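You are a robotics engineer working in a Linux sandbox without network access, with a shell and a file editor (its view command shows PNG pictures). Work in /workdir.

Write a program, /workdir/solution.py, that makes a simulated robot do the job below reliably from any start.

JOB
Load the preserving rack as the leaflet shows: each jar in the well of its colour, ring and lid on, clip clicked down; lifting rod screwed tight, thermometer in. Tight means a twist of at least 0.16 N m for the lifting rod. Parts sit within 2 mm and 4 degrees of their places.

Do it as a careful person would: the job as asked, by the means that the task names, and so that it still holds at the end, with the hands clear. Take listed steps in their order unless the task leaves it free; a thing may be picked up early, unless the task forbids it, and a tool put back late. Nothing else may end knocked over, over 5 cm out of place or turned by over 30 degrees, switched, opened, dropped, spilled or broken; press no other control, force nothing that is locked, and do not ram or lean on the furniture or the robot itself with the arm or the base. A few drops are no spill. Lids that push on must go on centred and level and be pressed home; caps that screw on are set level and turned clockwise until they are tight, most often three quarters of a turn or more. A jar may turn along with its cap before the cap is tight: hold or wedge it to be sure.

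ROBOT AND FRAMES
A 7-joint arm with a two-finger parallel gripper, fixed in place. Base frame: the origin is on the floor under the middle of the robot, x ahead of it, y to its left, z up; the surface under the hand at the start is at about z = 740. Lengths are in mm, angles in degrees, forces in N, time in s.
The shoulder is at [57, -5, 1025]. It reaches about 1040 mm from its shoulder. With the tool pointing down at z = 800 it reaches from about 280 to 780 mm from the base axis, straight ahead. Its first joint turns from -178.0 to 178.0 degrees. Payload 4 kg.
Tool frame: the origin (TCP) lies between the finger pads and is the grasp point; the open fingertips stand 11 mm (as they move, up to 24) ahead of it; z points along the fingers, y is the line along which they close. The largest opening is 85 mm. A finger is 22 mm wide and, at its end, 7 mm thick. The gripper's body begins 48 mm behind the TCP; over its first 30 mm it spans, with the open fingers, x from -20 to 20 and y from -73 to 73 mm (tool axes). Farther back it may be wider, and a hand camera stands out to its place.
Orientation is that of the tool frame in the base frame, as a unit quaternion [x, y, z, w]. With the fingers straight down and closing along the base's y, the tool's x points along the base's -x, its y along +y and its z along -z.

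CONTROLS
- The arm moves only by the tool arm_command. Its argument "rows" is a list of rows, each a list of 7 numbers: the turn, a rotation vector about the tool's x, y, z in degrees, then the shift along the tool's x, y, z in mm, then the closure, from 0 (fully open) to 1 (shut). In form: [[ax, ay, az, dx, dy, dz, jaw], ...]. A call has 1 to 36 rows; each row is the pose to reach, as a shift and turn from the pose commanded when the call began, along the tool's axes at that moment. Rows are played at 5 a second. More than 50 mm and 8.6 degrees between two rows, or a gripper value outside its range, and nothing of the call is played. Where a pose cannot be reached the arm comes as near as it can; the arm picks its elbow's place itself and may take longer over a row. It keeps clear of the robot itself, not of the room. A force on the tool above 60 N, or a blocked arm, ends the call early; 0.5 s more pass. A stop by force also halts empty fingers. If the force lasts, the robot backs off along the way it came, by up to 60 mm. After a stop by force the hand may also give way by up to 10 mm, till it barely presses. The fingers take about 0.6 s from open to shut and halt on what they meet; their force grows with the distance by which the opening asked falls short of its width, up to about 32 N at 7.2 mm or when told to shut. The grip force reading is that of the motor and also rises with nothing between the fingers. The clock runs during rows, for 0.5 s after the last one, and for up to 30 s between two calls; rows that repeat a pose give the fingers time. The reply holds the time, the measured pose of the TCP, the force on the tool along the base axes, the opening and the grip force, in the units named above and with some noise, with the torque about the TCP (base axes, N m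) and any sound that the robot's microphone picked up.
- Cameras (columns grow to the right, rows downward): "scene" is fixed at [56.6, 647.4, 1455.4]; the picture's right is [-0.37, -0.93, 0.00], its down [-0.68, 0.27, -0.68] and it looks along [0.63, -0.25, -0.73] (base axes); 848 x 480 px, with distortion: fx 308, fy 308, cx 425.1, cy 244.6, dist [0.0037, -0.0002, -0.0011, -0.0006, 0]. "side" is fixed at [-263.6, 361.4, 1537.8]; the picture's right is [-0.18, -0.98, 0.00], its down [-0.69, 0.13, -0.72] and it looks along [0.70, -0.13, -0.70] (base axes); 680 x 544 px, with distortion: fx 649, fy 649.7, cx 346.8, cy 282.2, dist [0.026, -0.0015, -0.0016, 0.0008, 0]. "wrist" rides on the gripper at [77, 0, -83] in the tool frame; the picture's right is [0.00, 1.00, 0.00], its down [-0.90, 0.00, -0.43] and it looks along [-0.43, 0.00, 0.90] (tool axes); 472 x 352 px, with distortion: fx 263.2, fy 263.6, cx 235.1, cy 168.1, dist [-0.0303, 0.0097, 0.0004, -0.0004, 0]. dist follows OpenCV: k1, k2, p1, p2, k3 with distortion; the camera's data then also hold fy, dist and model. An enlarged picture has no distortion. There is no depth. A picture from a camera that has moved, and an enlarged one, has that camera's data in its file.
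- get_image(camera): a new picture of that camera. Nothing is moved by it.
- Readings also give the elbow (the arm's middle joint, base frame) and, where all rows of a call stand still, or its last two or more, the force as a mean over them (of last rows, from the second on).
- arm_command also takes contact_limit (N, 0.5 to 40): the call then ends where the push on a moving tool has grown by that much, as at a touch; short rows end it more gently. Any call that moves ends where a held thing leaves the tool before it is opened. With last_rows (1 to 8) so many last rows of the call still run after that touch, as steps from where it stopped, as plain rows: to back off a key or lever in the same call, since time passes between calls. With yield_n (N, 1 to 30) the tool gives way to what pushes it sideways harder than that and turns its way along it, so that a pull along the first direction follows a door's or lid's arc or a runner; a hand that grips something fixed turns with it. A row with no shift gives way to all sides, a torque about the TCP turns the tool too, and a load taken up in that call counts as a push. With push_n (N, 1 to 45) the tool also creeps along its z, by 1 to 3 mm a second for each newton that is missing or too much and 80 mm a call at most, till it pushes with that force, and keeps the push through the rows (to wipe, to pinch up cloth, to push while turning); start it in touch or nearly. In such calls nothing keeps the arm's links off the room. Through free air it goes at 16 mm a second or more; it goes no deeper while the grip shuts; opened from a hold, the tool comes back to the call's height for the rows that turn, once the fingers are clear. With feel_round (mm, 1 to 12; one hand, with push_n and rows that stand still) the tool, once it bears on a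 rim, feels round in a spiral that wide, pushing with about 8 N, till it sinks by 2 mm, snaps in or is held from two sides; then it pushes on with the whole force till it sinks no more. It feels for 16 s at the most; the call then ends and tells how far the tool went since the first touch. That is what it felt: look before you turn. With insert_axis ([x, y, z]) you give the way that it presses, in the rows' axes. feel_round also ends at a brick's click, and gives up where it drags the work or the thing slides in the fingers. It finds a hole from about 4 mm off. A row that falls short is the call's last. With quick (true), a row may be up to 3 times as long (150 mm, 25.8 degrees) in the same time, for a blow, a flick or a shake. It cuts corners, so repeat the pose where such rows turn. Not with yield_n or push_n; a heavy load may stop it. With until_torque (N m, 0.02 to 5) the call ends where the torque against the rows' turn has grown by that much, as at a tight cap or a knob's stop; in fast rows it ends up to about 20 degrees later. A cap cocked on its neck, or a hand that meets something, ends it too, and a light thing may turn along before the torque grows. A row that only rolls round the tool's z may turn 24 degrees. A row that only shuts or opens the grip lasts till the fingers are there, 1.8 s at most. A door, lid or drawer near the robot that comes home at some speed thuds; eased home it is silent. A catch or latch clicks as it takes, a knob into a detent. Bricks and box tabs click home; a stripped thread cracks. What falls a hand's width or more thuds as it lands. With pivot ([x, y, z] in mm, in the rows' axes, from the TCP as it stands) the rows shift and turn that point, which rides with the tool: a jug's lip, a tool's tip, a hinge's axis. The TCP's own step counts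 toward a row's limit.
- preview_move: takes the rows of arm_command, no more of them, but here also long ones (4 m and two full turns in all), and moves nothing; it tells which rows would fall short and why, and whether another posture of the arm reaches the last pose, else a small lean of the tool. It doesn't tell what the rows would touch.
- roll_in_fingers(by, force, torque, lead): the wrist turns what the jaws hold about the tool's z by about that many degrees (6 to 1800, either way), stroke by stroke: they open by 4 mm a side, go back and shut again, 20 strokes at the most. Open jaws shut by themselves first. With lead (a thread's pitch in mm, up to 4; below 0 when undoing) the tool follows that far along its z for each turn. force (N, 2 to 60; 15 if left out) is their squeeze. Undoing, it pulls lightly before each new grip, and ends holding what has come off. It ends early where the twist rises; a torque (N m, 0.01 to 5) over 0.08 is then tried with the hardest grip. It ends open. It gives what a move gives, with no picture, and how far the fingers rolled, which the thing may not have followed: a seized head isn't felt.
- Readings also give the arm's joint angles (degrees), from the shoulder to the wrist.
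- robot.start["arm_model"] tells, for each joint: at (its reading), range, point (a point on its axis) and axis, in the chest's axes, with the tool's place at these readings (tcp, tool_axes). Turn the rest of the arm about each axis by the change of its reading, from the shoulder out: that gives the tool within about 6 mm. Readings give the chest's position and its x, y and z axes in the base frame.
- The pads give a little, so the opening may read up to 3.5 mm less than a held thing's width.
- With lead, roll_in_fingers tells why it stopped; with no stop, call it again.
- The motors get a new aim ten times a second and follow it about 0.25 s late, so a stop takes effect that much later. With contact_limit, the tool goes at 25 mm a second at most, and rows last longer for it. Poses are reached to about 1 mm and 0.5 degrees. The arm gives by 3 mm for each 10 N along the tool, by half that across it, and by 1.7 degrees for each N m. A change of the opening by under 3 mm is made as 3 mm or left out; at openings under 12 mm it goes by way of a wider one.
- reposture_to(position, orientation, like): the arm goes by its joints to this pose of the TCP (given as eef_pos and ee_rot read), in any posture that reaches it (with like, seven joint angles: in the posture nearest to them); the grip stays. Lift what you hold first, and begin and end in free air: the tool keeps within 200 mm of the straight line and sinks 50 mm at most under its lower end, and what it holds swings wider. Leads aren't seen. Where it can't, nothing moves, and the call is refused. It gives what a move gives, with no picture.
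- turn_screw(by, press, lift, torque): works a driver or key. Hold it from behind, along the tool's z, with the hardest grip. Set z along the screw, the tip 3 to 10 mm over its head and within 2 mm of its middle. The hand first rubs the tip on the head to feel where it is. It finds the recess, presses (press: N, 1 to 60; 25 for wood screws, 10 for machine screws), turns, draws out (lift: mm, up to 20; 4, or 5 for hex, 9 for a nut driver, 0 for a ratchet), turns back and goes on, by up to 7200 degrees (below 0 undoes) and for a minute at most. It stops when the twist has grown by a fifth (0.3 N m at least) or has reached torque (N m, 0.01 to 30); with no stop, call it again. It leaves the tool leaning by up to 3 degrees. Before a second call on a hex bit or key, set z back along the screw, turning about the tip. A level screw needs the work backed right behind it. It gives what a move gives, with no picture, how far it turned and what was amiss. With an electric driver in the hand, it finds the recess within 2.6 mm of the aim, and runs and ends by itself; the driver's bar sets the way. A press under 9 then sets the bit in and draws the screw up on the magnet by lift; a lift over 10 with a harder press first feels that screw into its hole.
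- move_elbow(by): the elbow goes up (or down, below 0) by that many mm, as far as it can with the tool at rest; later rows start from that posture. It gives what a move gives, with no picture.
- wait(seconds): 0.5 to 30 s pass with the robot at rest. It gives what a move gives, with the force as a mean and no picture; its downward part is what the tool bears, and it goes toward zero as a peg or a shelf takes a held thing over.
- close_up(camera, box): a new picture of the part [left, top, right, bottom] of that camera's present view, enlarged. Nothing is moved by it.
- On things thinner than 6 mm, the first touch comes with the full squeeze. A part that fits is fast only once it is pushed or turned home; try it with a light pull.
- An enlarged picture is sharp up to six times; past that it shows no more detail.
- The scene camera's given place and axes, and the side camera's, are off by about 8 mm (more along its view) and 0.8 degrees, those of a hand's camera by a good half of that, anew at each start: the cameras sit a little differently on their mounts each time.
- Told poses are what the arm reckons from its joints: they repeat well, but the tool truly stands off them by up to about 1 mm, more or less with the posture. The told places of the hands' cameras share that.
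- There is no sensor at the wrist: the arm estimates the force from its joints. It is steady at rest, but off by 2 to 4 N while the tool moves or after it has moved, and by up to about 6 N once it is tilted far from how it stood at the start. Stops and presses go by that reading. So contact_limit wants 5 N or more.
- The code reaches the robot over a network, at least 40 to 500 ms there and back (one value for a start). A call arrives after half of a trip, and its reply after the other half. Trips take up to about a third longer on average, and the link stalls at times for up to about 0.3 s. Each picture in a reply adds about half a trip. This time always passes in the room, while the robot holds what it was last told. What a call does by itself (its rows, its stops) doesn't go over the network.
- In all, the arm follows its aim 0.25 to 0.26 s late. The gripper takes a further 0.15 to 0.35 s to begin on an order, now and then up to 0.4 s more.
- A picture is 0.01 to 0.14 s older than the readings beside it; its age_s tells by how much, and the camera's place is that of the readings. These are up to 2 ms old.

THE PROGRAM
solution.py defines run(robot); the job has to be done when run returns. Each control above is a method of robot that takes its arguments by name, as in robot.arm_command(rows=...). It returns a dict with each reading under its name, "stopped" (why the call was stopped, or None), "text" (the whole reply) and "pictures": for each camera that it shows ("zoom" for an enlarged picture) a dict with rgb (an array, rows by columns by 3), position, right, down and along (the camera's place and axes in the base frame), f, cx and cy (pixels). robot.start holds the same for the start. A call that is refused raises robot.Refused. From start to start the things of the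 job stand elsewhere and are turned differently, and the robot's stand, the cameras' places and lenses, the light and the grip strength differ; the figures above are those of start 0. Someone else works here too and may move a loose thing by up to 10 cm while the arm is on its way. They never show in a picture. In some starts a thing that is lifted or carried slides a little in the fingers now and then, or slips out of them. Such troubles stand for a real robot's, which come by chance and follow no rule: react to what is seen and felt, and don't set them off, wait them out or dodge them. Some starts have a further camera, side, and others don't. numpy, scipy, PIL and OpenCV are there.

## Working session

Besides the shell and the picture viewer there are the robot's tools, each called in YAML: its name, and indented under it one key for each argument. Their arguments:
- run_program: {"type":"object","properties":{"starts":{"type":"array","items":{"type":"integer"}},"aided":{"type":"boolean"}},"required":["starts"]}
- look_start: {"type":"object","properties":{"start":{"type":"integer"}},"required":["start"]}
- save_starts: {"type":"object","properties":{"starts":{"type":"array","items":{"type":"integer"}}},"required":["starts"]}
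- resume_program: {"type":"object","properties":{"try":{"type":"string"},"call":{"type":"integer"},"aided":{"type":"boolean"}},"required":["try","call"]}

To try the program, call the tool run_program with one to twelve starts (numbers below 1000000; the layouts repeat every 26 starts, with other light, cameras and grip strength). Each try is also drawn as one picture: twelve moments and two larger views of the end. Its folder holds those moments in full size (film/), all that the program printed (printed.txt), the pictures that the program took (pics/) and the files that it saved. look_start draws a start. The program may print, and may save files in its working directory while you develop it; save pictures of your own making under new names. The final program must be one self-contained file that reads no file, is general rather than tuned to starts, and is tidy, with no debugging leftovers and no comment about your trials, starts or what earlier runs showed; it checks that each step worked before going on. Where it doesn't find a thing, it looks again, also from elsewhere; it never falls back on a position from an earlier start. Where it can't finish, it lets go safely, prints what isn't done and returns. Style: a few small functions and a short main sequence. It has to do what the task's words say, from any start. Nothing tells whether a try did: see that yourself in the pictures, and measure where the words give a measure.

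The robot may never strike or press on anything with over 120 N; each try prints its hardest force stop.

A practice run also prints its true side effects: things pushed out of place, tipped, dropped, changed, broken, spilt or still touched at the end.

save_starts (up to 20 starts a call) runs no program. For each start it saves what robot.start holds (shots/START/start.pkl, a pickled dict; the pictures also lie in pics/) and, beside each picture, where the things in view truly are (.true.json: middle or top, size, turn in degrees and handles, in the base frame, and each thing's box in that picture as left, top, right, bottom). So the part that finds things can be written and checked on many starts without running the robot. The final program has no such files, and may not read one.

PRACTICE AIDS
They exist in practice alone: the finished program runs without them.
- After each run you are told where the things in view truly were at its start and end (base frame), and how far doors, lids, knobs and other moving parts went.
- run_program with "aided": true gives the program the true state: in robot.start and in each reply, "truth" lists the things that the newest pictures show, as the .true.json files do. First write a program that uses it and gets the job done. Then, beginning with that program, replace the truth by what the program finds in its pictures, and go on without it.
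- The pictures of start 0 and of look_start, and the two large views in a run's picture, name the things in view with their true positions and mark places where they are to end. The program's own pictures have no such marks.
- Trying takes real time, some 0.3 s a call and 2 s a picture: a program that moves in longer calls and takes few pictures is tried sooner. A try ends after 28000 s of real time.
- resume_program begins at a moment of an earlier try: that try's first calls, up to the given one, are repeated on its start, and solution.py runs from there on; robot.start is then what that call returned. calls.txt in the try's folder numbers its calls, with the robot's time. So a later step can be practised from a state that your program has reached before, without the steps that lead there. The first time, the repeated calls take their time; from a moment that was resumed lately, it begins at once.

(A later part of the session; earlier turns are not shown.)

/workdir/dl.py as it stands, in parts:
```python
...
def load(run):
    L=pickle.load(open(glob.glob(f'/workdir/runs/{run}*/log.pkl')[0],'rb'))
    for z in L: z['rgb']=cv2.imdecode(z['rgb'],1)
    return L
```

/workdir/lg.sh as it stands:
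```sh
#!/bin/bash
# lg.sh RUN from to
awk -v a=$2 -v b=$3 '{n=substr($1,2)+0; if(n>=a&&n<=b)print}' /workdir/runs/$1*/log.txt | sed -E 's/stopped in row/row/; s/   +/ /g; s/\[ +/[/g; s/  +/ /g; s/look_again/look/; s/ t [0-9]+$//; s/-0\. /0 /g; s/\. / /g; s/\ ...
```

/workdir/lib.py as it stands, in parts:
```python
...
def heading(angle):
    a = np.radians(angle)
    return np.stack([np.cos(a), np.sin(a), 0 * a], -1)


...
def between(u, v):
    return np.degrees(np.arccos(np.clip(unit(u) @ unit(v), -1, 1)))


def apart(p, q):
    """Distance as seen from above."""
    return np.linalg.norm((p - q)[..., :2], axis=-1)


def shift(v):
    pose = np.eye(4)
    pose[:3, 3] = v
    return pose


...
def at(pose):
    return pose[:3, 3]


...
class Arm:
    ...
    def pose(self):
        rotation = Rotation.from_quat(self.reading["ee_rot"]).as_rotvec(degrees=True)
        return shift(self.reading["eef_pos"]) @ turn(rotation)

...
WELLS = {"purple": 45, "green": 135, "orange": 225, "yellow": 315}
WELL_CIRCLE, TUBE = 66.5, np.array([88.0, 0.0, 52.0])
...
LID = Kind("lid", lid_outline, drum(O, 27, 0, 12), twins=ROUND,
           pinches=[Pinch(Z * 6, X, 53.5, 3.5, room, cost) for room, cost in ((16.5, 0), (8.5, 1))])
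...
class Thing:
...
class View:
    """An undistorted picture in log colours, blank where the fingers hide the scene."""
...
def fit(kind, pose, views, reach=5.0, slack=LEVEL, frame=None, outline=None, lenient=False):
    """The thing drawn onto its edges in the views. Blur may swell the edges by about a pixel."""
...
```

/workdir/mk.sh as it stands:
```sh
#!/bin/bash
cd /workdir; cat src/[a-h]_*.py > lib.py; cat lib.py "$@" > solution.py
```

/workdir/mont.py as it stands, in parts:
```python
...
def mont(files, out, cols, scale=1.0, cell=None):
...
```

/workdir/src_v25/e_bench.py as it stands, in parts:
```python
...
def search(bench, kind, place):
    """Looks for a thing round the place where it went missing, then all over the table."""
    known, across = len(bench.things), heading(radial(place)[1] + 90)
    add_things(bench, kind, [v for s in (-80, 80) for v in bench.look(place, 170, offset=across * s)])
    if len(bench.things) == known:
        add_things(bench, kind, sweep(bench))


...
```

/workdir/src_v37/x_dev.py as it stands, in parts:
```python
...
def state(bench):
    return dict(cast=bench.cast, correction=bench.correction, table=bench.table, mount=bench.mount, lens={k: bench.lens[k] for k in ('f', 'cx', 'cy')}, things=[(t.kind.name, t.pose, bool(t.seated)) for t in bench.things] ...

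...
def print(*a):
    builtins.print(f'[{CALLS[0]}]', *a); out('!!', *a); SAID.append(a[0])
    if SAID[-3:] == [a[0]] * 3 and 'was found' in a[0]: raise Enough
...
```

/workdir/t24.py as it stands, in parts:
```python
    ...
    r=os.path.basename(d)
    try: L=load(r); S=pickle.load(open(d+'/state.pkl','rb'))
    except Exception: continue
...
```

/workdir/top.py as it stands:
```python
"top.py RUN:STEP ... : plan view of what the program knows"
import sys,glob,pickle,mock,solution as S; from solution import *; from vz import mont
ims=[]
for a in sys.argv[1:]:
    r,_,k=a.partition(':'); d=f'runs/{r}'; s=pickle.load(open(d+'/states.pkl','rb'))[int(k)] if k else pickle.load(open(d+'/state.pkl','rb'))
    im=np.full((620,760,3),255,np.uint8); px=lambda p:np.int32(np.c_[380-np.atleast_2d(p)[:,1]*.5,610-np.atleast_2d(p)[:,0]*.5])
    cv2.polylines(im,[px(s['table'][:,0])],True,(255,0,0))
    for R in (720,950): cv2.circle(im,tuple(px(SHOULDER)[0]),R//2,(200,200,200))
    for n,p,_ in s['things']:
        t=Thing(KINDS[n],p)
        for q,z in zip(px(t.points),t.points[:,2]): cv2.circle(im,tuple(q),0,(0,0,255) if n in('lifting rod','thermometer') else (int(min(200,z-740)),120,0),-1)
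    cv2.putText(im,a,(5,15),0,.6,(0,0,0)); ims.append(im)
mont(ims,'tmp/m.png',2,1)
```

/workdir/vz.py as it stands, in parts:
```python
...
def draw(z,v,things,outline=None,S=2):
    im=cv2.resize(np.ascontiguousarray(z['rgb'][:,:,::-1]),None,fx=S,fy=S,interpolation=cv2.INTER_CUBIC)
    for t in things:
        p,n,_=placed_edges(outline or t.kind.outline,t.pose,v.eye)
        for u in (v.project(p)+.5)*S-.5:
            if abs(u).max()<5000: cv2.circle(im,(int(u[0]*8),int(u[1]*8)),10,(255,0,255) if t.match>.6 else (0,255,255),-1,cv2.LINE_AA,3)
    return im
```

```bash
cd /workdir; cat sh.py | head -20; for a in "49 393" "50 213" "52 126"; do set -- $a; sed -n "$(( $2 - 2 )),$(( $2 + 3 ))p" runs/038_start$1/calls.txt | cut -c1-250; ./lg.sh 038_start$1 $2 $(( $2 + 95 )) | grep -v preview | cut -c1-200 | head -12; echo; done; ./lg.sh 038_start55 290 660 | grep -v preview | cut -c1-200
```

```text
"sh.py RUN first last [cols] [S]: pictures with fits (yellow before, magenta after)"
import sys; from vz import *; from dl import *; import lib
L=load(sys.argv[1]); K={k.name:k for k in (*STOCK,RACK,LEAFLET)}
idx=[int(i) for i in sys.argv[2].split(',')] if ',' in sys.argv[2] else list(range(len(L)))[slice(*[int(x) if x else None for x in sys.argv[2].split(':')])]
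ims=[]
for i in idx:
    z=L[i]; v=View(z,z['tool'],z['width'],z['correction'])
    im=draw(z,v,[Thing(K[n],p1,1) for n,p0,p1,m in z['fits'][:1]] if len(sys.argv)<6 else [],S=float(sys.argv[4]) if len(sys.argv)>4 else 1)
    cv2.putText(im,f"{i%len(L)} {z['name']} "+' '.join(f'{m:.2f}' for *_,m in z['fits']),(4,16),0,.55,(0,255,255),2); ims.append(im)
mont(ims,'tmp/m.png',int(sys.argv[3]) if len(sys.argv)>3 else 3,1)
391 519.4 s arm_command
392 521.0 s arm_command
393 521.9 s arm_command
394 524.0 s arm_command
395 526.0 s arm_command
396 528.2 s arm_command
[395] !! Trouble: the fingers missed the lid
[397] repo [509.4, 15.6, 1030.3] F [2.3, 2.1, -1.5] w 70.3 [2.1, 20.2, 0.5, 84.4, -0.3, 75.3, 0.4]
[475] check_load #105 ring m 1.00 d [0.4 -0.2 0 ] [0 0 0] [553.3 281.1 805.6] yaw 43.7 tilt 0.7 
[478] check_load #106 ring m 0.60 d [0.2 0.2 0 ] [0 0 -0.9] [420.9 283.1 805.6] yaw -137.3 tilt 1.0 
[481] check_load #107 ring m 0.71 d [0.7 -0.5 0 ] [0 0 -0.2] [489 348.7 806.2] yaw 43.7 tilt 0.8 
[481] found 0 92s 
[481] approach lid polar [649 -5 763 0 0 5] open 70 cost 0.0
[484] look #108 lid m 0.87 d [-0.6 -0.1 0 ] [0 0 -0] [705.9 -59.7 740 ] yaw -0.0 tilt 0.0 
[484] look #108 lid m 0.84 d [0.3 0 0 ] [0 0 0] [706.2 -59.7 740 ] yaw -0.0 tilt 0.0 

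211 317.1 s arm_command
212 319.0 s arm_command
213 320.2 s arm_command
214 322.6 s arm_command
215 324.8 s arm_command
216 327.1 s arm_command
[215] !! Trouble: the fingers missed the lid
[217] repo [365.6, 330.8, 1030.1] F [0.2, 0.3, 0.0] w 69.5 [46.0, 20.3, -1.5, 84.4, 0.4, 75.2, -0.5]
[295] check_load #77 ring m 1.00 d [0.5 -0.4 0 ] [0 0 0.1] [578 335.2 806.1] yaw -35.4 tilt 0.4 
[295] found 0 88s ring 329,494,755:0.78 ring 323,622,755:0.77 
[295] approach lid polar [413 46 763 0 0 -16] open 70 cost 0.0
[298] look #78 lid m 0.92 d [-0.6 0 0 ] [0 0 -0] [346.4 297.6 740 ] yaw -0.0 tilt 0.0 
[298] look #78 lid m 0.90 d [0.2 0 0 ] [0 0 -0] [346.7 297.6 740 ] yaw -0.0 tilt 0.0 
[303] width 54.0
[306] rackcheck #79 n 130 plain 0.97

124 165.0 s arm_command
125 166.7 s arm_command
126 167.7 s arm_command
127 170.2 s arm_command
128 172.4 s arm_command
129 174.5 s arm_command
[128] !! Trouble: the fingers missed the green jar
[130] repo [445.8, 232.0, 1030.0] F [-1.3, 0.0, -1.1] w 73.9 [30.3, 20.2, -0.9, 84.6, 0.5, 75.0, -0.4]
[199] found 0 68s lid 601,61,740:0.80 green 327,259,740:0.80 
[199] approach green jar polar [372 44 792 0 0 1] open 74 cost 0.0
[202] look #60 green jar m 0.69 d [-0.2 0.2 0 ] [0 0 -0] [326.7 259.5 740 ] yaw 0.0 tilt 0.0 
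[202] look #60 green jar m 0.75 d [0 -0.1 0 ] [0 0 0] [326.7 259.4 740 ] yaw 0.0 tilt 0.0 
[207] width 53.6
[210] rackcheck #61 n 142 plain 0.86
[213] arm_ [581.2, 386.3, 799.4] F [0.6, -1.5, 2.1] w 53.6 row 2: TOUCH 
[213] lower [648 37 799 0 0 -22] err [0.5 0.1 0.2] [0.2 0.3 -0.1]
[215] STEP 2 seat_jar orange
[215] approach orange jar polar [465 52 792 0 0 -7] open 74 cost 0.0

[292] rackcheck #58 n 105 plain 1.00
[293] regauge #59 ring m 0.73 d [1.6 0 -2 ] [0 -0.4 0 ] [598.5 313.7 848.6] yaw 45.3 tilt 0.1 
[299] look #60 ring m 0.94 d [-0.4 0.3 1.9] [0.8 -0.7 0.1] [599 315.9 805.4] yaw 45.0 tilt 0.9 
[299] STEP 9 seat_ring yellow
[299] approach ring polar [697 45 781 0 0 -1] open 14 cost 2.0
[302] look #61 ring m 0.89 d [0.5 -0.1 0 ] [0 0 -0.2] [574 470.3 755 ] yaw -46.4 tilt 0.0 
[302] look #61 ring m 0.92 d [-0.1 0 0 ] [0 0 0.1] [574 470.4 755 ] yaw -46.3 tilt 0.0 
[307] arm_ [557.0, 488.5, 801.5] F [-0.7, -0.3, 0.4] w 3.0 row 3: the held thing left the tool 
[307] !! Trouble: the ring did not come up
[309] repo [381.4, 315.2, 1030.7] F [-0.8, 0.6, 0.4] w 3.0 [43.5, 20.3, -1.1, 84.3, 0.4, 75.4, -0.2]
[378] check_load #84 ring m 0.97 d [0.3 0.2 0 ] [0 0 0.7] [599.1 316.2 805.4] yaw 45.7 tilt 0.9 
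[381] check_load #85 ring m 1.00 d [0.5 -0.6 0 ] [0 0 -0.3] [533.2 248.8 805.4] yaw -135.0 tilt 1.7 
[381] found 0 75s 
[381] approach ring polar [683 44 781 0 0 25] open 14 cost 2.0
[384] look #86 ring m 0.84 d [0.6 -0.4 0 ] [0 0 -0.4] [570.4 469.2 755 ] yaw -50.9 tilt 0.0 
[384] look #86 ring m 0.87 d [-0.2 0.1 0 ] [0 0 -0] [570.4 469.4 755 ] yaw -50.9 tilt 0.0 
[389] !! Trouble: the fingers missed the ring
[391] repo [381.6, 314.1, 1030.2] F [0.0, -1.4, -0.3] w 14.1 [42.2, 20.3, -2.9, 84.5, 1.1, 75.2, -0.7]
[466] check_load #111 ring m 0.97 d [0.3 -0.1 0 ] [0 0 0.7] [599.3 316 805.4] yaw 45.7 tilt 0.9 
[469] check_load #112 ring m 1.00 d [0.5 -0.2 0 ] [0 0 -0.3] [533.4 248.5 805.4] yaw -135.0 tilt 1.7 
[469] found 0 119s 
[469] approach ring polar [674 44 781 0 0 59] open 14 cost 2.0
[472] look #113 ring m 0.78 d [0.5 -0.3 0 ] [0 0 -0.5] [571.1 470.7 755 ] yaw -47.6 tilt 0.0 
[472] look #113 ring m 0.86 d [-0.1 0.1 0 ] [0 0 0] [571.1 470.9 755 ] yaw -47.6 tilt 0.0 
[476] arm_ [547.3, 466.3, 781.9] F [-1.9, -0.7, 2.1] w 4.2 row 3: the held thing left the tool 
[477] width 4.2
[479] !! Trouble: the ring did not arrive
[481] repo [218.1, 421.4, 1029.9] F [-1.3, -0.5, 0.8] w 4.2 [66.9, 20.3, -3.4, 84.5, 1.2, 75.0, -1.1]
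[547] check_load #135 ring m 0.95 d [0.4 0 0 ] [0 0 0.7] [599.3 316.2 805.4] yaw 45.7 tilt 0.9 
[550] check_load #136 ring m 1.00 d [0.5 -0.4 0 ] [0 0 -0.3] [533.3 248.7 805.4] yaw -135.0 tilt 1.7 
[550] found 0 63s 
[550] approach ring polar [694 45 781 0 0 14] open 14 cost 2.0
[553] look #137 ring m 0.78 d [0.5 -0.2 0 ] [0 0 -0.4] [571.7 478.8 755 ] yaw -31.2 tilt 0.0 
[553] look #137 ring m 0.79 d [-0.2 0.1 0 ] [0 0 -0] [571.6 479 755 ] yaw -31.2 tilt 0.0 
[558] !! Trouble: the fingers missed the ring
[560] repo [377.3, 318.8, 1030.5] F [-0.3, 0.0, 1.4] w 14.1 [44.7, 20.3, -0.3, 84.4, 0.0, 75.4, 0.2]
[629] check_load #160 ring m 0.97 d [0.3 0.2 0 ] [0 0 0.7] [599.1 316.2 805.4] yaw 45.7 tilt 0.9 
[632] check_load #161 ring m 1.00 d [0.6 -0.2 0 ] [0 0 -0.3] [533.4 248.4 805.4] yaw -135.0 tilt 1.7 
[632] found 0 58s 
[632] approach ring polar [684 45 781 0 0 47] open 14 cost 2.0
[635] look #162 ring m 0.73 d [0.4 0.1 0 ] [0 0 -1.5] [572.8 480.2 755 ] yaw -30.4 tilt 0.0 
[635] look #162 ring m 0.81 d [-0.1 -0.1 0 ] [0 0 0.2] [572.7 480.2 755 ] yaw -30.2 tilt 0.0 
[640] width 6.5
[645] arm_ [263.2, 513.8, 764.4] F [-1.2, 0.0, 1.8] w 6.5 row 2: TOUCH 
[645] lower [551 68 764 0 0 -61] err [0.5 1 0 ] [0 -0.1 -0.1]
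[647] approach ring polar [492 67 766 0 0 0] open 19 cost 4.0
[650] look #163 ring m 0.72 d [-0.6 -0.2 0 ] [0 0 0.7] [266.2 490.1 740 ] yaw -112.1 tilt 0.0 
[655] width 12.2
[659] rackcheck #164 n 103 plain 1.00
[660] regauge #165 ring m 0.75 d [1.3 -0.3 -2.4] [0.1 0 -0.5] [666.6 249.3 848.6] yaw 46.1 tilt 0.3 
```

```bash
cd /workdir; python sh.py 038_start53 73,74,100 3 1.0; cp tmp/m.png tmp/m1.png; python t15.py 038_start53,520,-15,440,4 038_start56,861,215,755,4; cat t15.py | head -20
```

```text
"t15.py RUN x y [from_call] : survey views that show a place"
import sys; from vz import *; from dl import *; import lib
ims=[]
for spec in sys.argv[1:]:
  r,x,y,c,n=spec.split(','); L=load(r); p=np.array([float(x),float(y),750]); k=0
  for z in L:
    if z['call']>int(c) and k<int(n):
        v=View(z,z['tool'],z['width'],z['correction'])
        u=v.project(p)
        if seeing([v],p) and 40<u[0]<430 and 40<u[1]<310:
            s=110*v.focal/np.linalg.norm(v.eye-p)
            im=cv2.getRectSubPix(np.ascontiguousarray(z['rgb'][:,:,::-1]),(int(2*s),int(2*s)),tuple(map(float,u)))
            im=cv2.resize(im,(380,380),interpolation=cv2.INTER_CUBIC); k+=1
            for nm,p0,p1,m in z['fits'][:1]:
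                K={k.name:k for k in STOCK}[nm]
                for q in v.project(placed_edges(K.outline,p0,v.eye)[0]): cv2.circle(im,tuple(np.int32((q-u)*190/s+190)),1,(0,255,255),-1)
            cv2.putText(im,f"{r} {z['call']} {z['name']}",(4,16),0,.5,(0,255,255),1); ims.append(im)
mont(ims,'tmp/m.png',4,1)
```

View /workdir/tmp/m1.png

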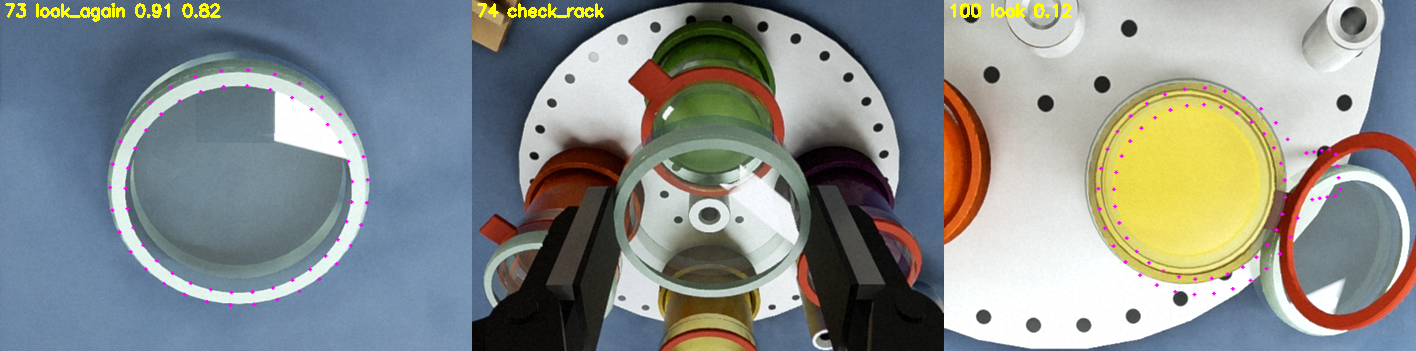

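View /workdir/tmp/m.png

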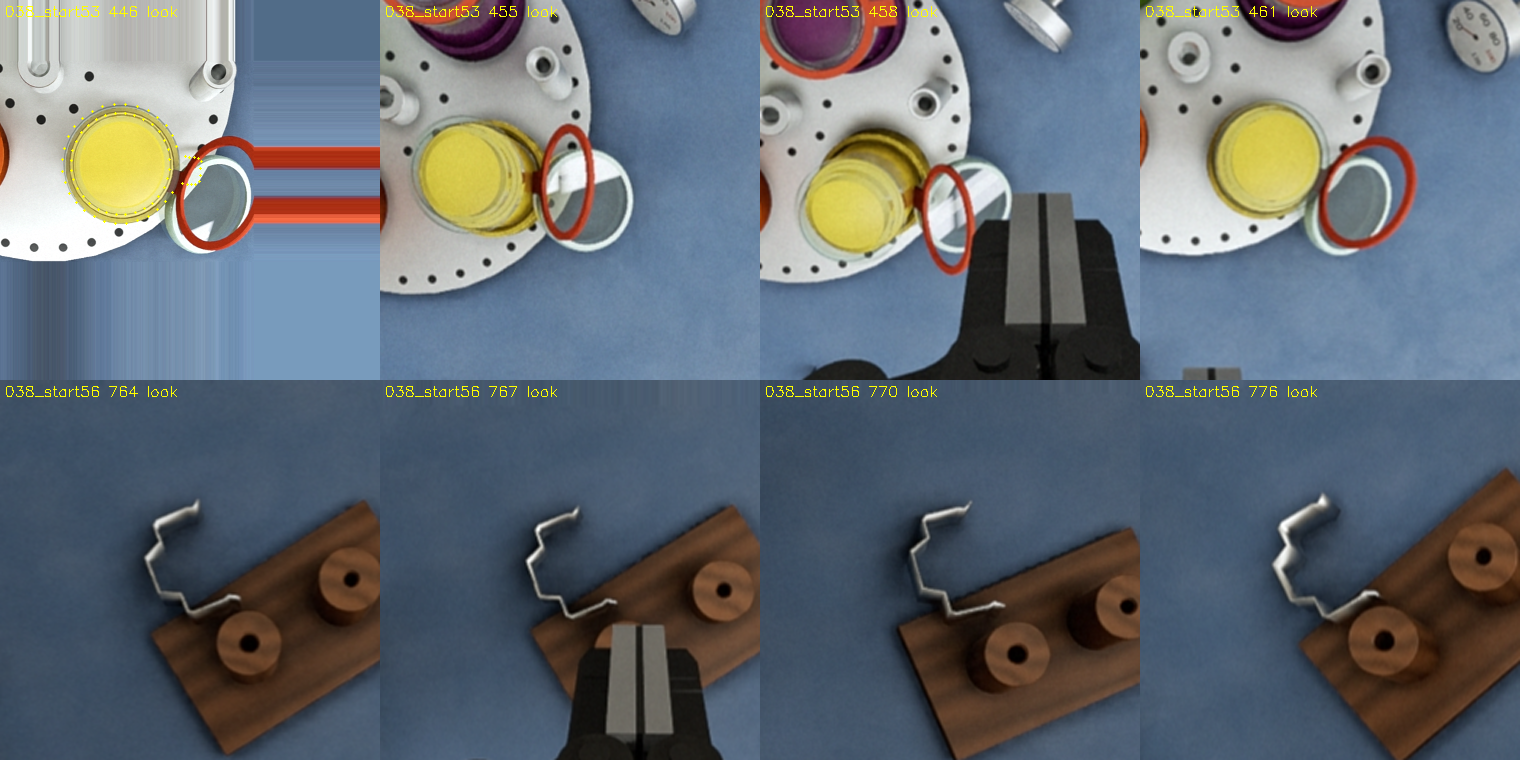

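```bash
cd /workdir; for r in 030 031 032 034 038; do echo "== $r: $(ls -d runs/${r}_* | wc -l)"; cat runs/${r}_*/log.txt | grep '!!' | sed 's/^\[[0-9]*\] !! //; s/^[a-z_A-Z]*: //; s/\(purple\|green\|orange\|yellow\) //' | sort | uniq -c | sort -rn | head -30 | tr -s ' ' | tr '\n' ';'; echo; done; python - <<'E'
import glob,re,collections
# lid and clip and jar lowering errors
for kind in ('lid','clip','jar'):
  v=[]
  for f in sorted(glob.glob('/workdir/runs/03[0-48]_*/log.txt')):
    L=open(f).read().split('\n'); step=None; chk=False; w0=None; w=None
    for l in L:
        m=re.search(r'STEP \d+ seat_(\w+)',l)
        if m: step=m[1]
        m=re.search(r'  width ([\d.]+)',l)
        if m: w0=float(m[1])
        m=re.search(r' w ([\d.]+) ',l)
        if m: w=float(m[1])
        if 'rackcheck' in l: chk=True
        m=re.search(r'lower .* err \[\s*(\S+)\s+(\S+)\s+(\S+?)\s*\]',l)
        if m and chk:
            chk=False
            if step==kind: v.append((float(m[3]),round(w-w0,1),f.split('/')[-2],l.split()[0]))
  v.sort(); import numpy as np
  print(kind,len(v),np.percentile([x[0] for x in v],[0,5,50,95]),v[-9:], [x for x in v if abs(x[1])>.45])
E
```

```text
== 030: 8
 12 the lifting rod is not where it should be; 7 no lifting rod was found; 6 the rod did not come tight; 6 the lifting rod did not stay upright; 6 TROUBLE gave up; 5 no lifting rod can be taken; 2 the fingers missed the clip; 2 the clip did not come up; 1 the jar is not where it should be; 1 the fingers missed the jar; 1 the clip did not arrive;
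== 031: 10
 6 the thermometer is not where it should be; 6 no room for the hand at the lifting rod; 5 no lifting rod can be taken; 5 no clip was found; 5 TROUBLE gave up; 4 the clip did not arrive; 4 no jar was found; 2 the jar is not where it should be; 2 the jar did not come up; 2 the clip did not come up; 1 the place to set it down is not free; 1 the lifting rod is not where it should be; 1 the lid does not go on; 1 the jar did not arrive; 1 the fingers missed the lid; 1 the fingers missed the jar; 1 the clip does not go over the lid; 1 no room for the hand at the ring; 1 no free way for the arm;
== 032: 12
 10 no clip can be taken; 9 no ring can be taken; 9 no lifting rod can be taken; 7 the jar is not where it should be; 4 TROUBLE gave up; 3 the lid does not go on; 2 the jar did not arrive; 2 the hand met something at the jar; 2 the fingers missed the jar; 2 the fingers missed the clip; 2 the clip does not go over the lid; 2 no room for the hand at the ring; 1 the ring is not where it should be; 1 the lifting rod slipped out; 1 the lifting rod did not arrive; 1 the lid did not arrive;
== 034: 12
 27 no lid was found; 12 the clip did not arrive; 8 the ring does not sit right; 8 the jar did not arrive; 7 the ring did not arrive; 7 the lifting rod did not arrive; 7 the lid did not arrive; 7 the clip did not come up; 7 no lifting rod was found; 6 the jar did not come up; 5 TROUBLE gave up; 3 the lid did not come up; 3 the jar is not where it should be; 2 the thermometer did not arrive; 2 the lifting rod does not go in; 2 the lifting rod did not come up; 2 the lid does not go on; 1 the ring is not where it should be; 1 the lifting rod is not where it should be; 1 the lid is not where it should be; 1 the jar does not go in; 1 no thermometer can be taken;
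== 038: 12
 9 no clip can be taken; 3 the clip did not arrive; 3 no ring was found; 2 the ring did not arrive; 2 the fingers missed the ring; 2 the fingers missed the lid; 1 the thermometer does not go in; 1 the ring did not come up; 1 the lid does not go on; 1 the lid did not arrive; 1 the fingers missed the jar; 1 the clip did not come up; 1 no way to bring the clip to its place; 1 TROUBLE gave up; 1 TROUBLE ;
lid 203 [-3.9  -0.57  0.3   0.99] [(1.8, 0.0, '038_start60', '[209]'), (1.9, 0.0, '030_start9', '[386]'), (3.3, 0.0, '032_start23', '[599]'), (4.2, -1.3, '038_start53', '[362]'), (4.2, -0.4, '032_start23', '[479]'), (4.3, 0.0, '034_start45', '[988]'), (4.7, -1.2, '031_start14', '[718]'), (5.2, 0.0, '034_start45', '[1305]'), (5.5, 0.0, '032_start23', '[385]')] [(-3.9, -0.8, '038_start53', '[216]'), (-2.4, -38.1, '030_start6', '[359]'), (4.2, -1.3, '038_start53', '[362]'), (4.7, -1.2, '031_start14', '[718]')]
clip 189 [0.5 0.7 1.1 1.5] [(1.5, 0.0, '038_start57', '[253]'), (1.5, 0.0, '038_start59', '[350]'), (1.6, 0.0, '034_start40', '[1281]'), (1.6, 0.0, '038_start60', '[598]'), (3.4, 0.0, '030_start9', '[561]'), (4.9, 0.0, '032_start14', '[834]'), (5.2, 0.0, '032_start14', '[607]'), (5.3, 0.0, '031_start14', '[424]'), (6.7, 0.0, '034_start43', '[790]')] []
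jar 213 [-1.4  -0.24  0.    0.4 ] [(0.6, -0.4, '034_start38', '[175]'), (0.6, 0.0, '034_start39', '[165]'), (0.8, -0.3, '032_start26', '[166]'), (3.7, 0.4, '034_start44', '[153]'), (4.2, 0.5, '038_start56', '[124]'), (4.4, 0.0, '038_start57', '[124]'), (7.5, 0.0, '034_start47', '[358]'), (7.7, 0.0, '034_start40', '[315]'), (18.0, 20.6, '034_start42', '[222]')] [(-0.1, 20.7, '032_start27', '[201]'), (0.2, -0.8, '031_start14', '[115]'), (0.3, -0.8, '032_start14', '[526]'), (4.2, 0.5, '038_start56', '[124]'), (18.0, 20.6, '034_start42', '[222]')]
```

```bash
cd /workdir; ./mk.sh; cat > t26.py <<'E'
import os,sys,re; from vz import *; from dl import *
res=[];ims=[]
for d in sorted(glob.glob('runs/03[1248]_*')):
    r=os.path.basename(d)
    try: L=load(r); S=pickle.load(open(d+'/state.pkl','rb'))
    except Exception: continue
    step=None;n=None
    for l in open(d+'/log.txt'):
        m=re.search(r'STEP \d+ seat_(\w+)',l)
        if m: step=m[1]
        m=re.search(r'rackcheck #(\d+)',l)
        if m: n=int(m[1])
        m=re.search(r'lower .* err \[\s*(\S+)\s+(\S+)\s+(\S+?)\s*\]',l)
        if m and n is not None:
            if step=='lid':
                z=L[n]; v=View(z,z['tool'],z['width'],z['correction']); v.colours-=S.get('cast',O); h=z['tool']
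                rack=[p for k,p,_ in S['things'] if k=='rack'][0]
                p=min((rack@shift(WELL_CIRCLE*heading(a)+Z*(65+45)) for a in WELLS.values()),key=lambda p:apart(at(p),at(h)))
                t=fit(LID,p,[v],7,(4,.4,4,.7,5,.7),h@shift(Z*15),lenient=True)
                res.append((float(m[3]),t.match,*(t.place-at(p)),between(t.pose[:3,2],Z),r,n))
                if abs(res[-1][0])>1.7 or abs(res[-1][0]+res[-1][4])>2.2:
                    print(np.round(res[-1][:6],2),r,n); im=draw(z,v,[Thing(LID,p),t],S=1); cv2.putText(im,f'{r} {n} high {m[3]}',(4,16),0,.55,(0,255,255),2); ims.append(im)
            n=None
A=np.array([r[:6] for r in res]); print(len(A)); print(np.percentile(np.c_[A,A[:,0]+A[:,4]],[0,2,10,50,90,98,100],axis=0).round(2))
mont(ims[:16],'tmp/m.png',4,1)
E
python t26.py 2>&1 | grep -v Warn
```

```text
[0.3  0.65 4.62 2.22 3.2  9.18] 031_start11 81
[ 0.3   0.19 -1.35 -1.57  2.72  2.79] 031_start13 82
[ 0.2   0.25 -2.66 -1.8   2.12  1.  ] 031_start14 48
[4.7  0.77 3.48 2.23 0.09 2.77] 031_start14 173
[-0.6   0.5   3.68  1.58  3.47  2.73] 031_start18 102
[ 1.5   0.11 -0.72 -0.23  2.81  3.68] 031_start19 76
[5.5  0.51 2.32 2.9  2.12 0.14] 032_start23 78
[ 4.2   0.72  2.58  1.05 -0.98  1.81] 032_start23 105
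[0.4  0.57 2.03 1.16 3.58 1.95] 032_start23 133
[ 3.3   0.68 -4.71 -2.68 -6.42  7.  ] 032_start23 136
[ 0.3   0.7  -5.07 -2.61 -3.09  8.6 ] 032_start23 162
[0.5  0.17 0.31 0.08 2.61 0.29] 032_start24 80
[ 0.5   0.29  0.52 -0.05  1.84  3.12] 032_start29 69
[0.5  0.69 2.52 2.04 2.14 3.05] 032_start29 96
[ 0.4   0.1  -2.47 -2.48  2.12  1.84] 032_start32 93
[ 0.1   0.52 -1.64 -1.24 -3.11  9.15] 032_start34 75
[0.4  0.73 2.5  0.08 2.89 2.61] 032_start36 195
[ 0.6   0.   -2.35 -1.37  1.68  1.5 ] 034_start37 135
[-1.9   0.31 -0.11 -0.01  2.1   0.13] 034_start38 136
[ 0.6   0.2  -3.72 -3.77  2.16  1.37] 034_start39 82
[0.3  0.26 0.56 0.86 2.86 5.93] 034_start39 137
[-3.2   0.51 -2.46 -3.01  1.52  3.2 ] 034_start40 226
[-3.    0.66 -5.11 -2.96 -3.05  6.33] 034_start40 229
[ 0.3   0.09 -2.11 -2.65  2.27  1.97] 034_start41 158
[ 0.7   0.08 -4.02 -2.38  2.36  3.27] 034_start42 120
[ 0.2   0.18 -1.56 -1.45  2.12  2.53] 034_start42 144
[ 4.3   0.43  5.05 -1.59  0.69  3.88] 034_start45 270
[5.2  0.4  1.14 0.41 2.83 0.41] 034_start45 366
[ 0.2   0.2  -2.27  0.24  2.19  2.15] 034_start47 212
[0.4  0.22 0.18 0.16 2.24 1.21] 038_start49 50
[0.9  0.14 0.34 0.67 2.41 0.7 ] 038_start49 74
[ 0.4   0.72 -3.82 -2.02 -3.82  7.41] 038_start49 109
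[-2.1   0.25  1.64  0.3   0.14  0.57] 038_start50 107
[-2.9   0.42  2.37 -0.58  6.28  4.59] 038_start51 81
[-3.9   0.26 -1.75 -1.47  4.08  7.18] 038_start53 50
[ 4.2   0.84 -0.35  0.05 -3.08  2.59] 038_start53 74
[0.4  0.42 1.23 0.64 1.87 3.15] 038_start54 154
[0.3  0.65 1.52 0.81 2.29 2.23] 038_start56 104
[ 0.4   0.61 -4.43 -2.94 -2.99  7.98] 038_start56 107
[0.2  0.5  2.24 1.76 3.14 3.21] 038_start57 78
[ 0.4   0.39 -2.05 -2.72 -2.72  2.87] 038_start58 73
[ 0.2   0.35  0.85 -0.84  2.33  1.72] 038_start59 110
[ 1.8   0.19 -0.44 -0.43  1.22  2.  ] 038_start60 48
[0.7  0.68 3.46 2.17 5.62 9.16] 038_start60 78
171
[[-3.9   0.   -5.21 -3.77 -6.42  0.02 -6.05]
 [-2.58  0.   -4.61 -2.98 -3.09  0.09 -2.92]
 [ 0.    0.13 -2.47 -2.02 -0.98  0.25 -0.64]
 [ 0.3   0.32 -0.13 -0.02  0.76  1.28  1.04]
 [ 0.6   0.7   2.37  1.05  2.29  5.85  3.02]
 [ 4.26  0.77  3.61  2.2   3.54  9.17  4.91]
 [ 5.5   0.84  5.05  5.07  6.28 10.11  8.03]]
```

View /workdir/tmp/m.png

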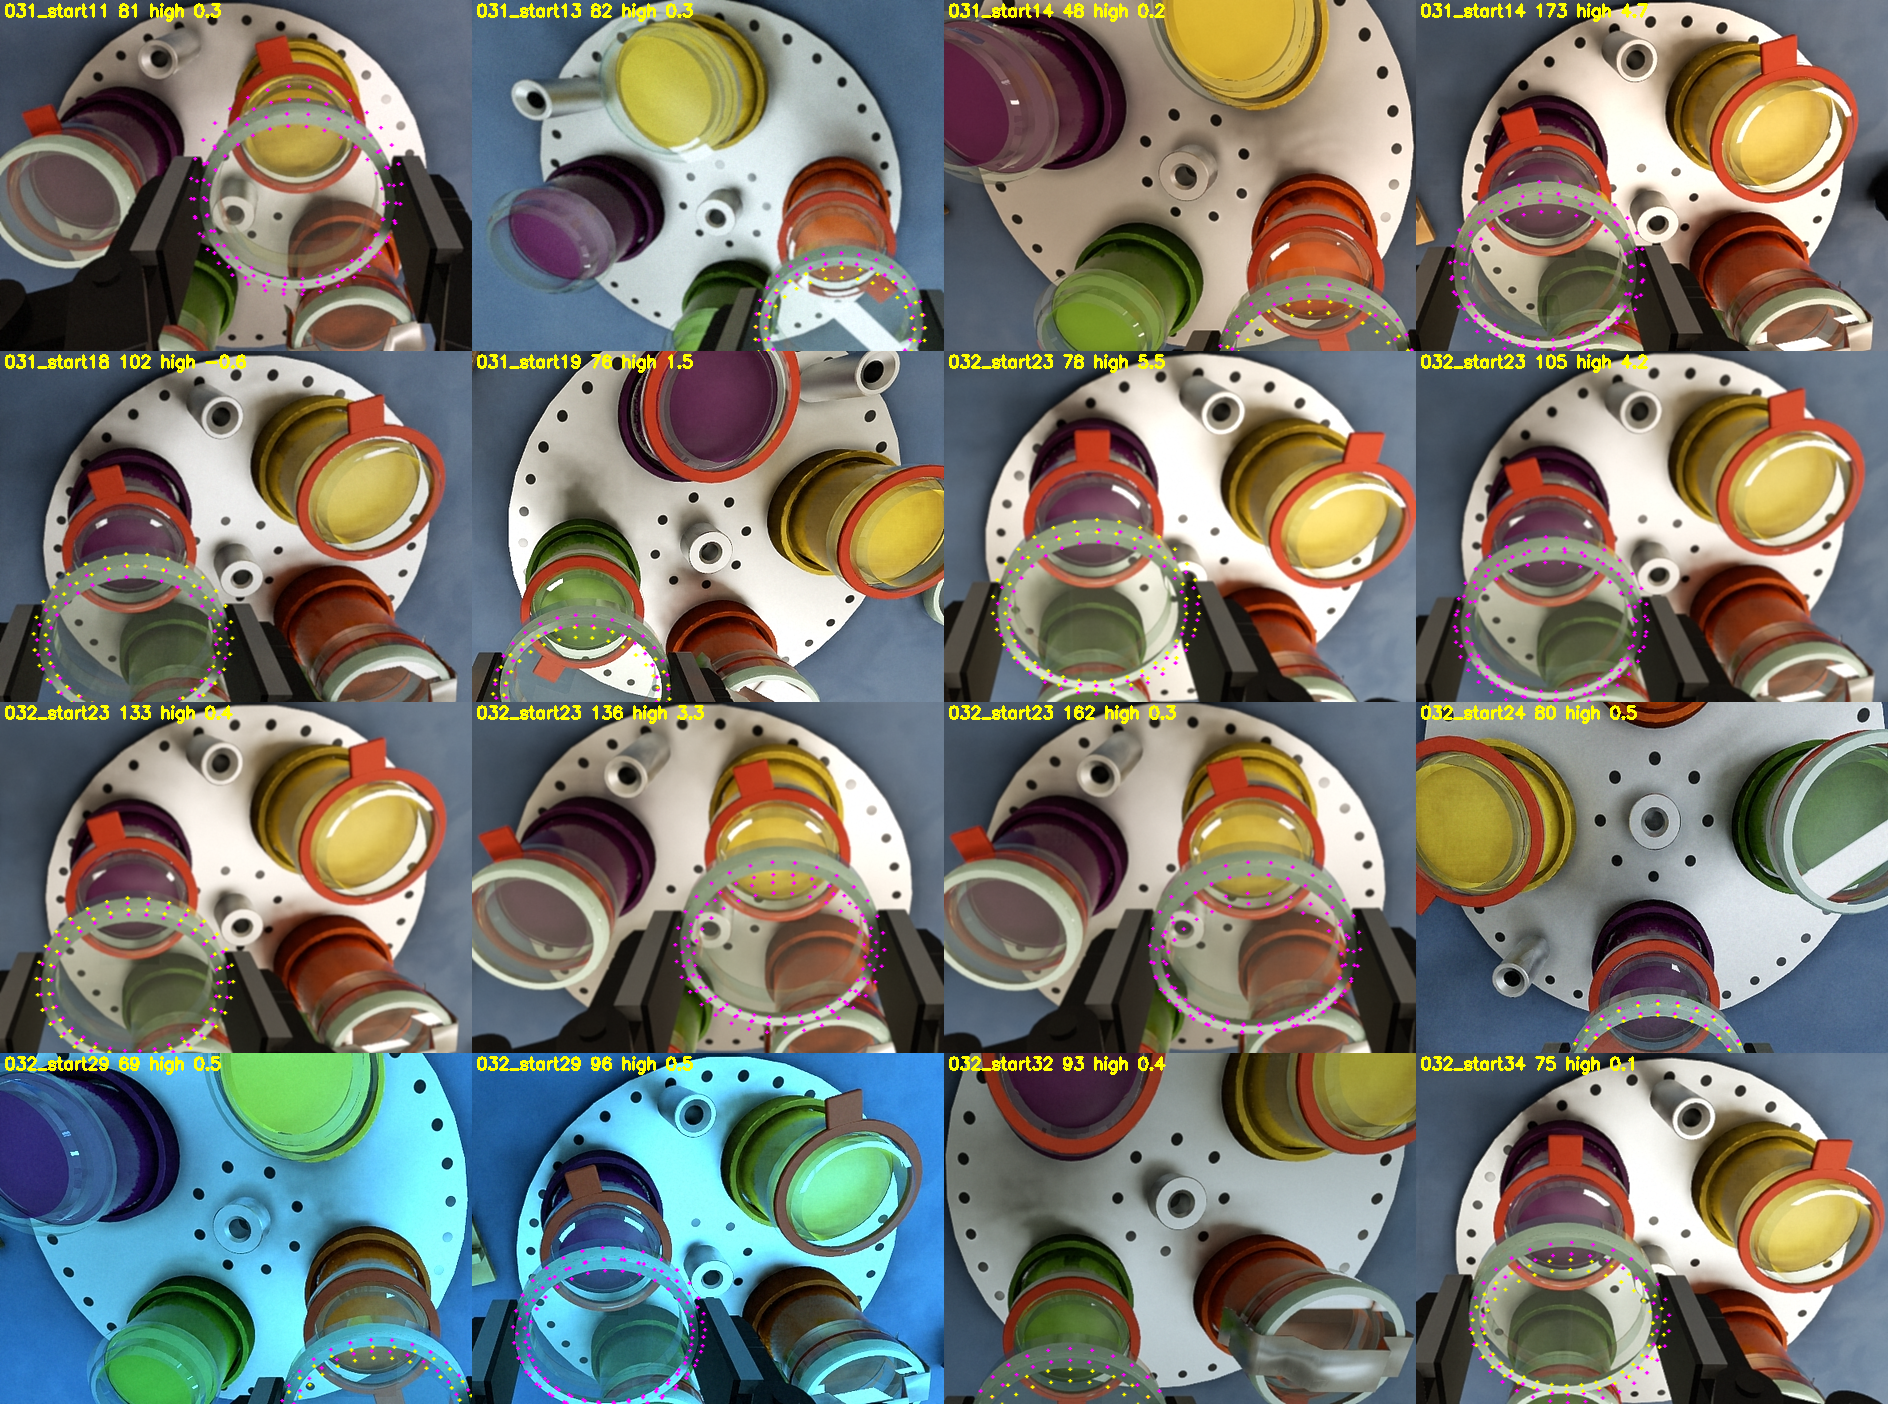

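```bash
cd /workdir; for k in "lifting rod" thermometer; do grep -h -B1 "regauge #[0-9]* $k" runs/03[1248]_*/log.txt | grep -v '^--' | paste - - | sed -E 's/.*err \[[^]]* ([-0-9.]+) *\] \[.*regauge #([0-9]+) [a-z ]* m ([0-9.]+) d (\[[^]]*\] \[[^]]*\]).*/\3 \1 \4/' | sort -n | head -9; echo; done; python sh.py 038_start50 127,128,129 3 1.0; cp tmp/m.png tmp/m1.png; python sh.py 038_start55 61,86,113,137 4 1.0; cp tmp/m.png tmp/m2.png; python top.py 038_start55:9 038_start54:9; ./lg.sh 038_start54 325 345; python -c "
import cv2,numpy as np
a,b=cv2.imread('tmp/m1.png'),cv2.imread('tmp/m2.png'); w=max(a.shape[1],b.shape[1]); cv2.imwrite('tmp/m1.png',np.vstack([np.pad(x,((0,0),(0,w-x.shape[1]),(0,0))) for x in (a,b)]))"
```

```text
0.60 1.5 [-0.   0.1 -0. ] [-0.2  0.3  0.2]
0.68 0.8 [-0.  0. -0.] [-0.   0.4  0. ]
0.69 1.5 [ 0. -0.  0.] [ 0.   0.5 -0. ]
0.69 2.7 [-0.  -0.1 -0. ] [ 0.4  0.4 -0.3]
0.72 0.3 [-0.  -0.1 -0. ] [ 0.3  0.3 -0.2]
0.74 1.2 [-0.  -0.1 -0. ] [ 0.2  0.3 -0.1]
0.74 1.8 [-0. -0. -0.] [ 0.1  0.5 -0.1]
0.75 0.2 [-0.  -0.1 -0. ] [ 0.3  0.6 -0.2]
0.75 1.3 [-0.  -0.2 -0. ] [ 0.3 -0.1 -0.3]

0.00 -6.2 [-0.  -0.2 -0. ] [ 0.3 -0.8 -0.3]
0.86 1.4 [-0.   0.1 -0. ] [-0.2 -0.5  0.3]
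0.87 -0.3 [-0.  -0.1 -0. ] [ 0.2  0.  -0.1]
0.90 -0.3 [-0.  -0.1 -0. ] [ 0.1 -0.3 -0.1]
0.91 1.2 [-0.  0. -0.] [-0.1 -0.9  0. ]
0.92 0.1 [-0.  -0.1 -0. ] [ 0.2 -0.2 -0.2]
0.92 1.7 [-0.  -0.2 -0. ] [ 0.3 -0.5 -0.2]
0.95 1. [-0.   0.1 -0. ] [-0.1  0.6  0.1]
0.96 0.2 [-0.  0. -0.] [-0.1 -0.2  0.1]

[325] rackcheck #80 n 134 plain 0.99
[328] arm_ [479.2, 198.1, 846.4] F [1.0, 2.1, -0.9] w 16.0 row 2: TOUCH 
[328] lower [464 25 845 0 0 -72] err [-0.4 0.6 1 ] [0 0.2 -0.2]
[331] arm_ [480.4, 198.0, 845.1] F [-1.5, 1.7, 15.2] w 16.0 heard: snap 
[334] STEP 7 seat_ring green
[334] approach ring polar [569 60 783 8 -6 56] open 19 cost 0.5
[337] look #81 ring m 0.85 d [-1.1 -0.2 0 ] [0 0 0.4] [324.8 530.5 755 ] yaw -63.6 tilt 0.0 
[337] look #81 ring m 0.84 d [0.3 0.1 0 ] [0 0 -0.1] [325 530.2 755 ] yaw -63.7 tilt 0.0 
[342] width 10.9Traceback (most recent call last):
  File "/workdir/top.py", line 10, in <module>
    t=Thing(KINDS[n],p)
            ^^^^^
NameError: name 'KINDS' is not defined
```

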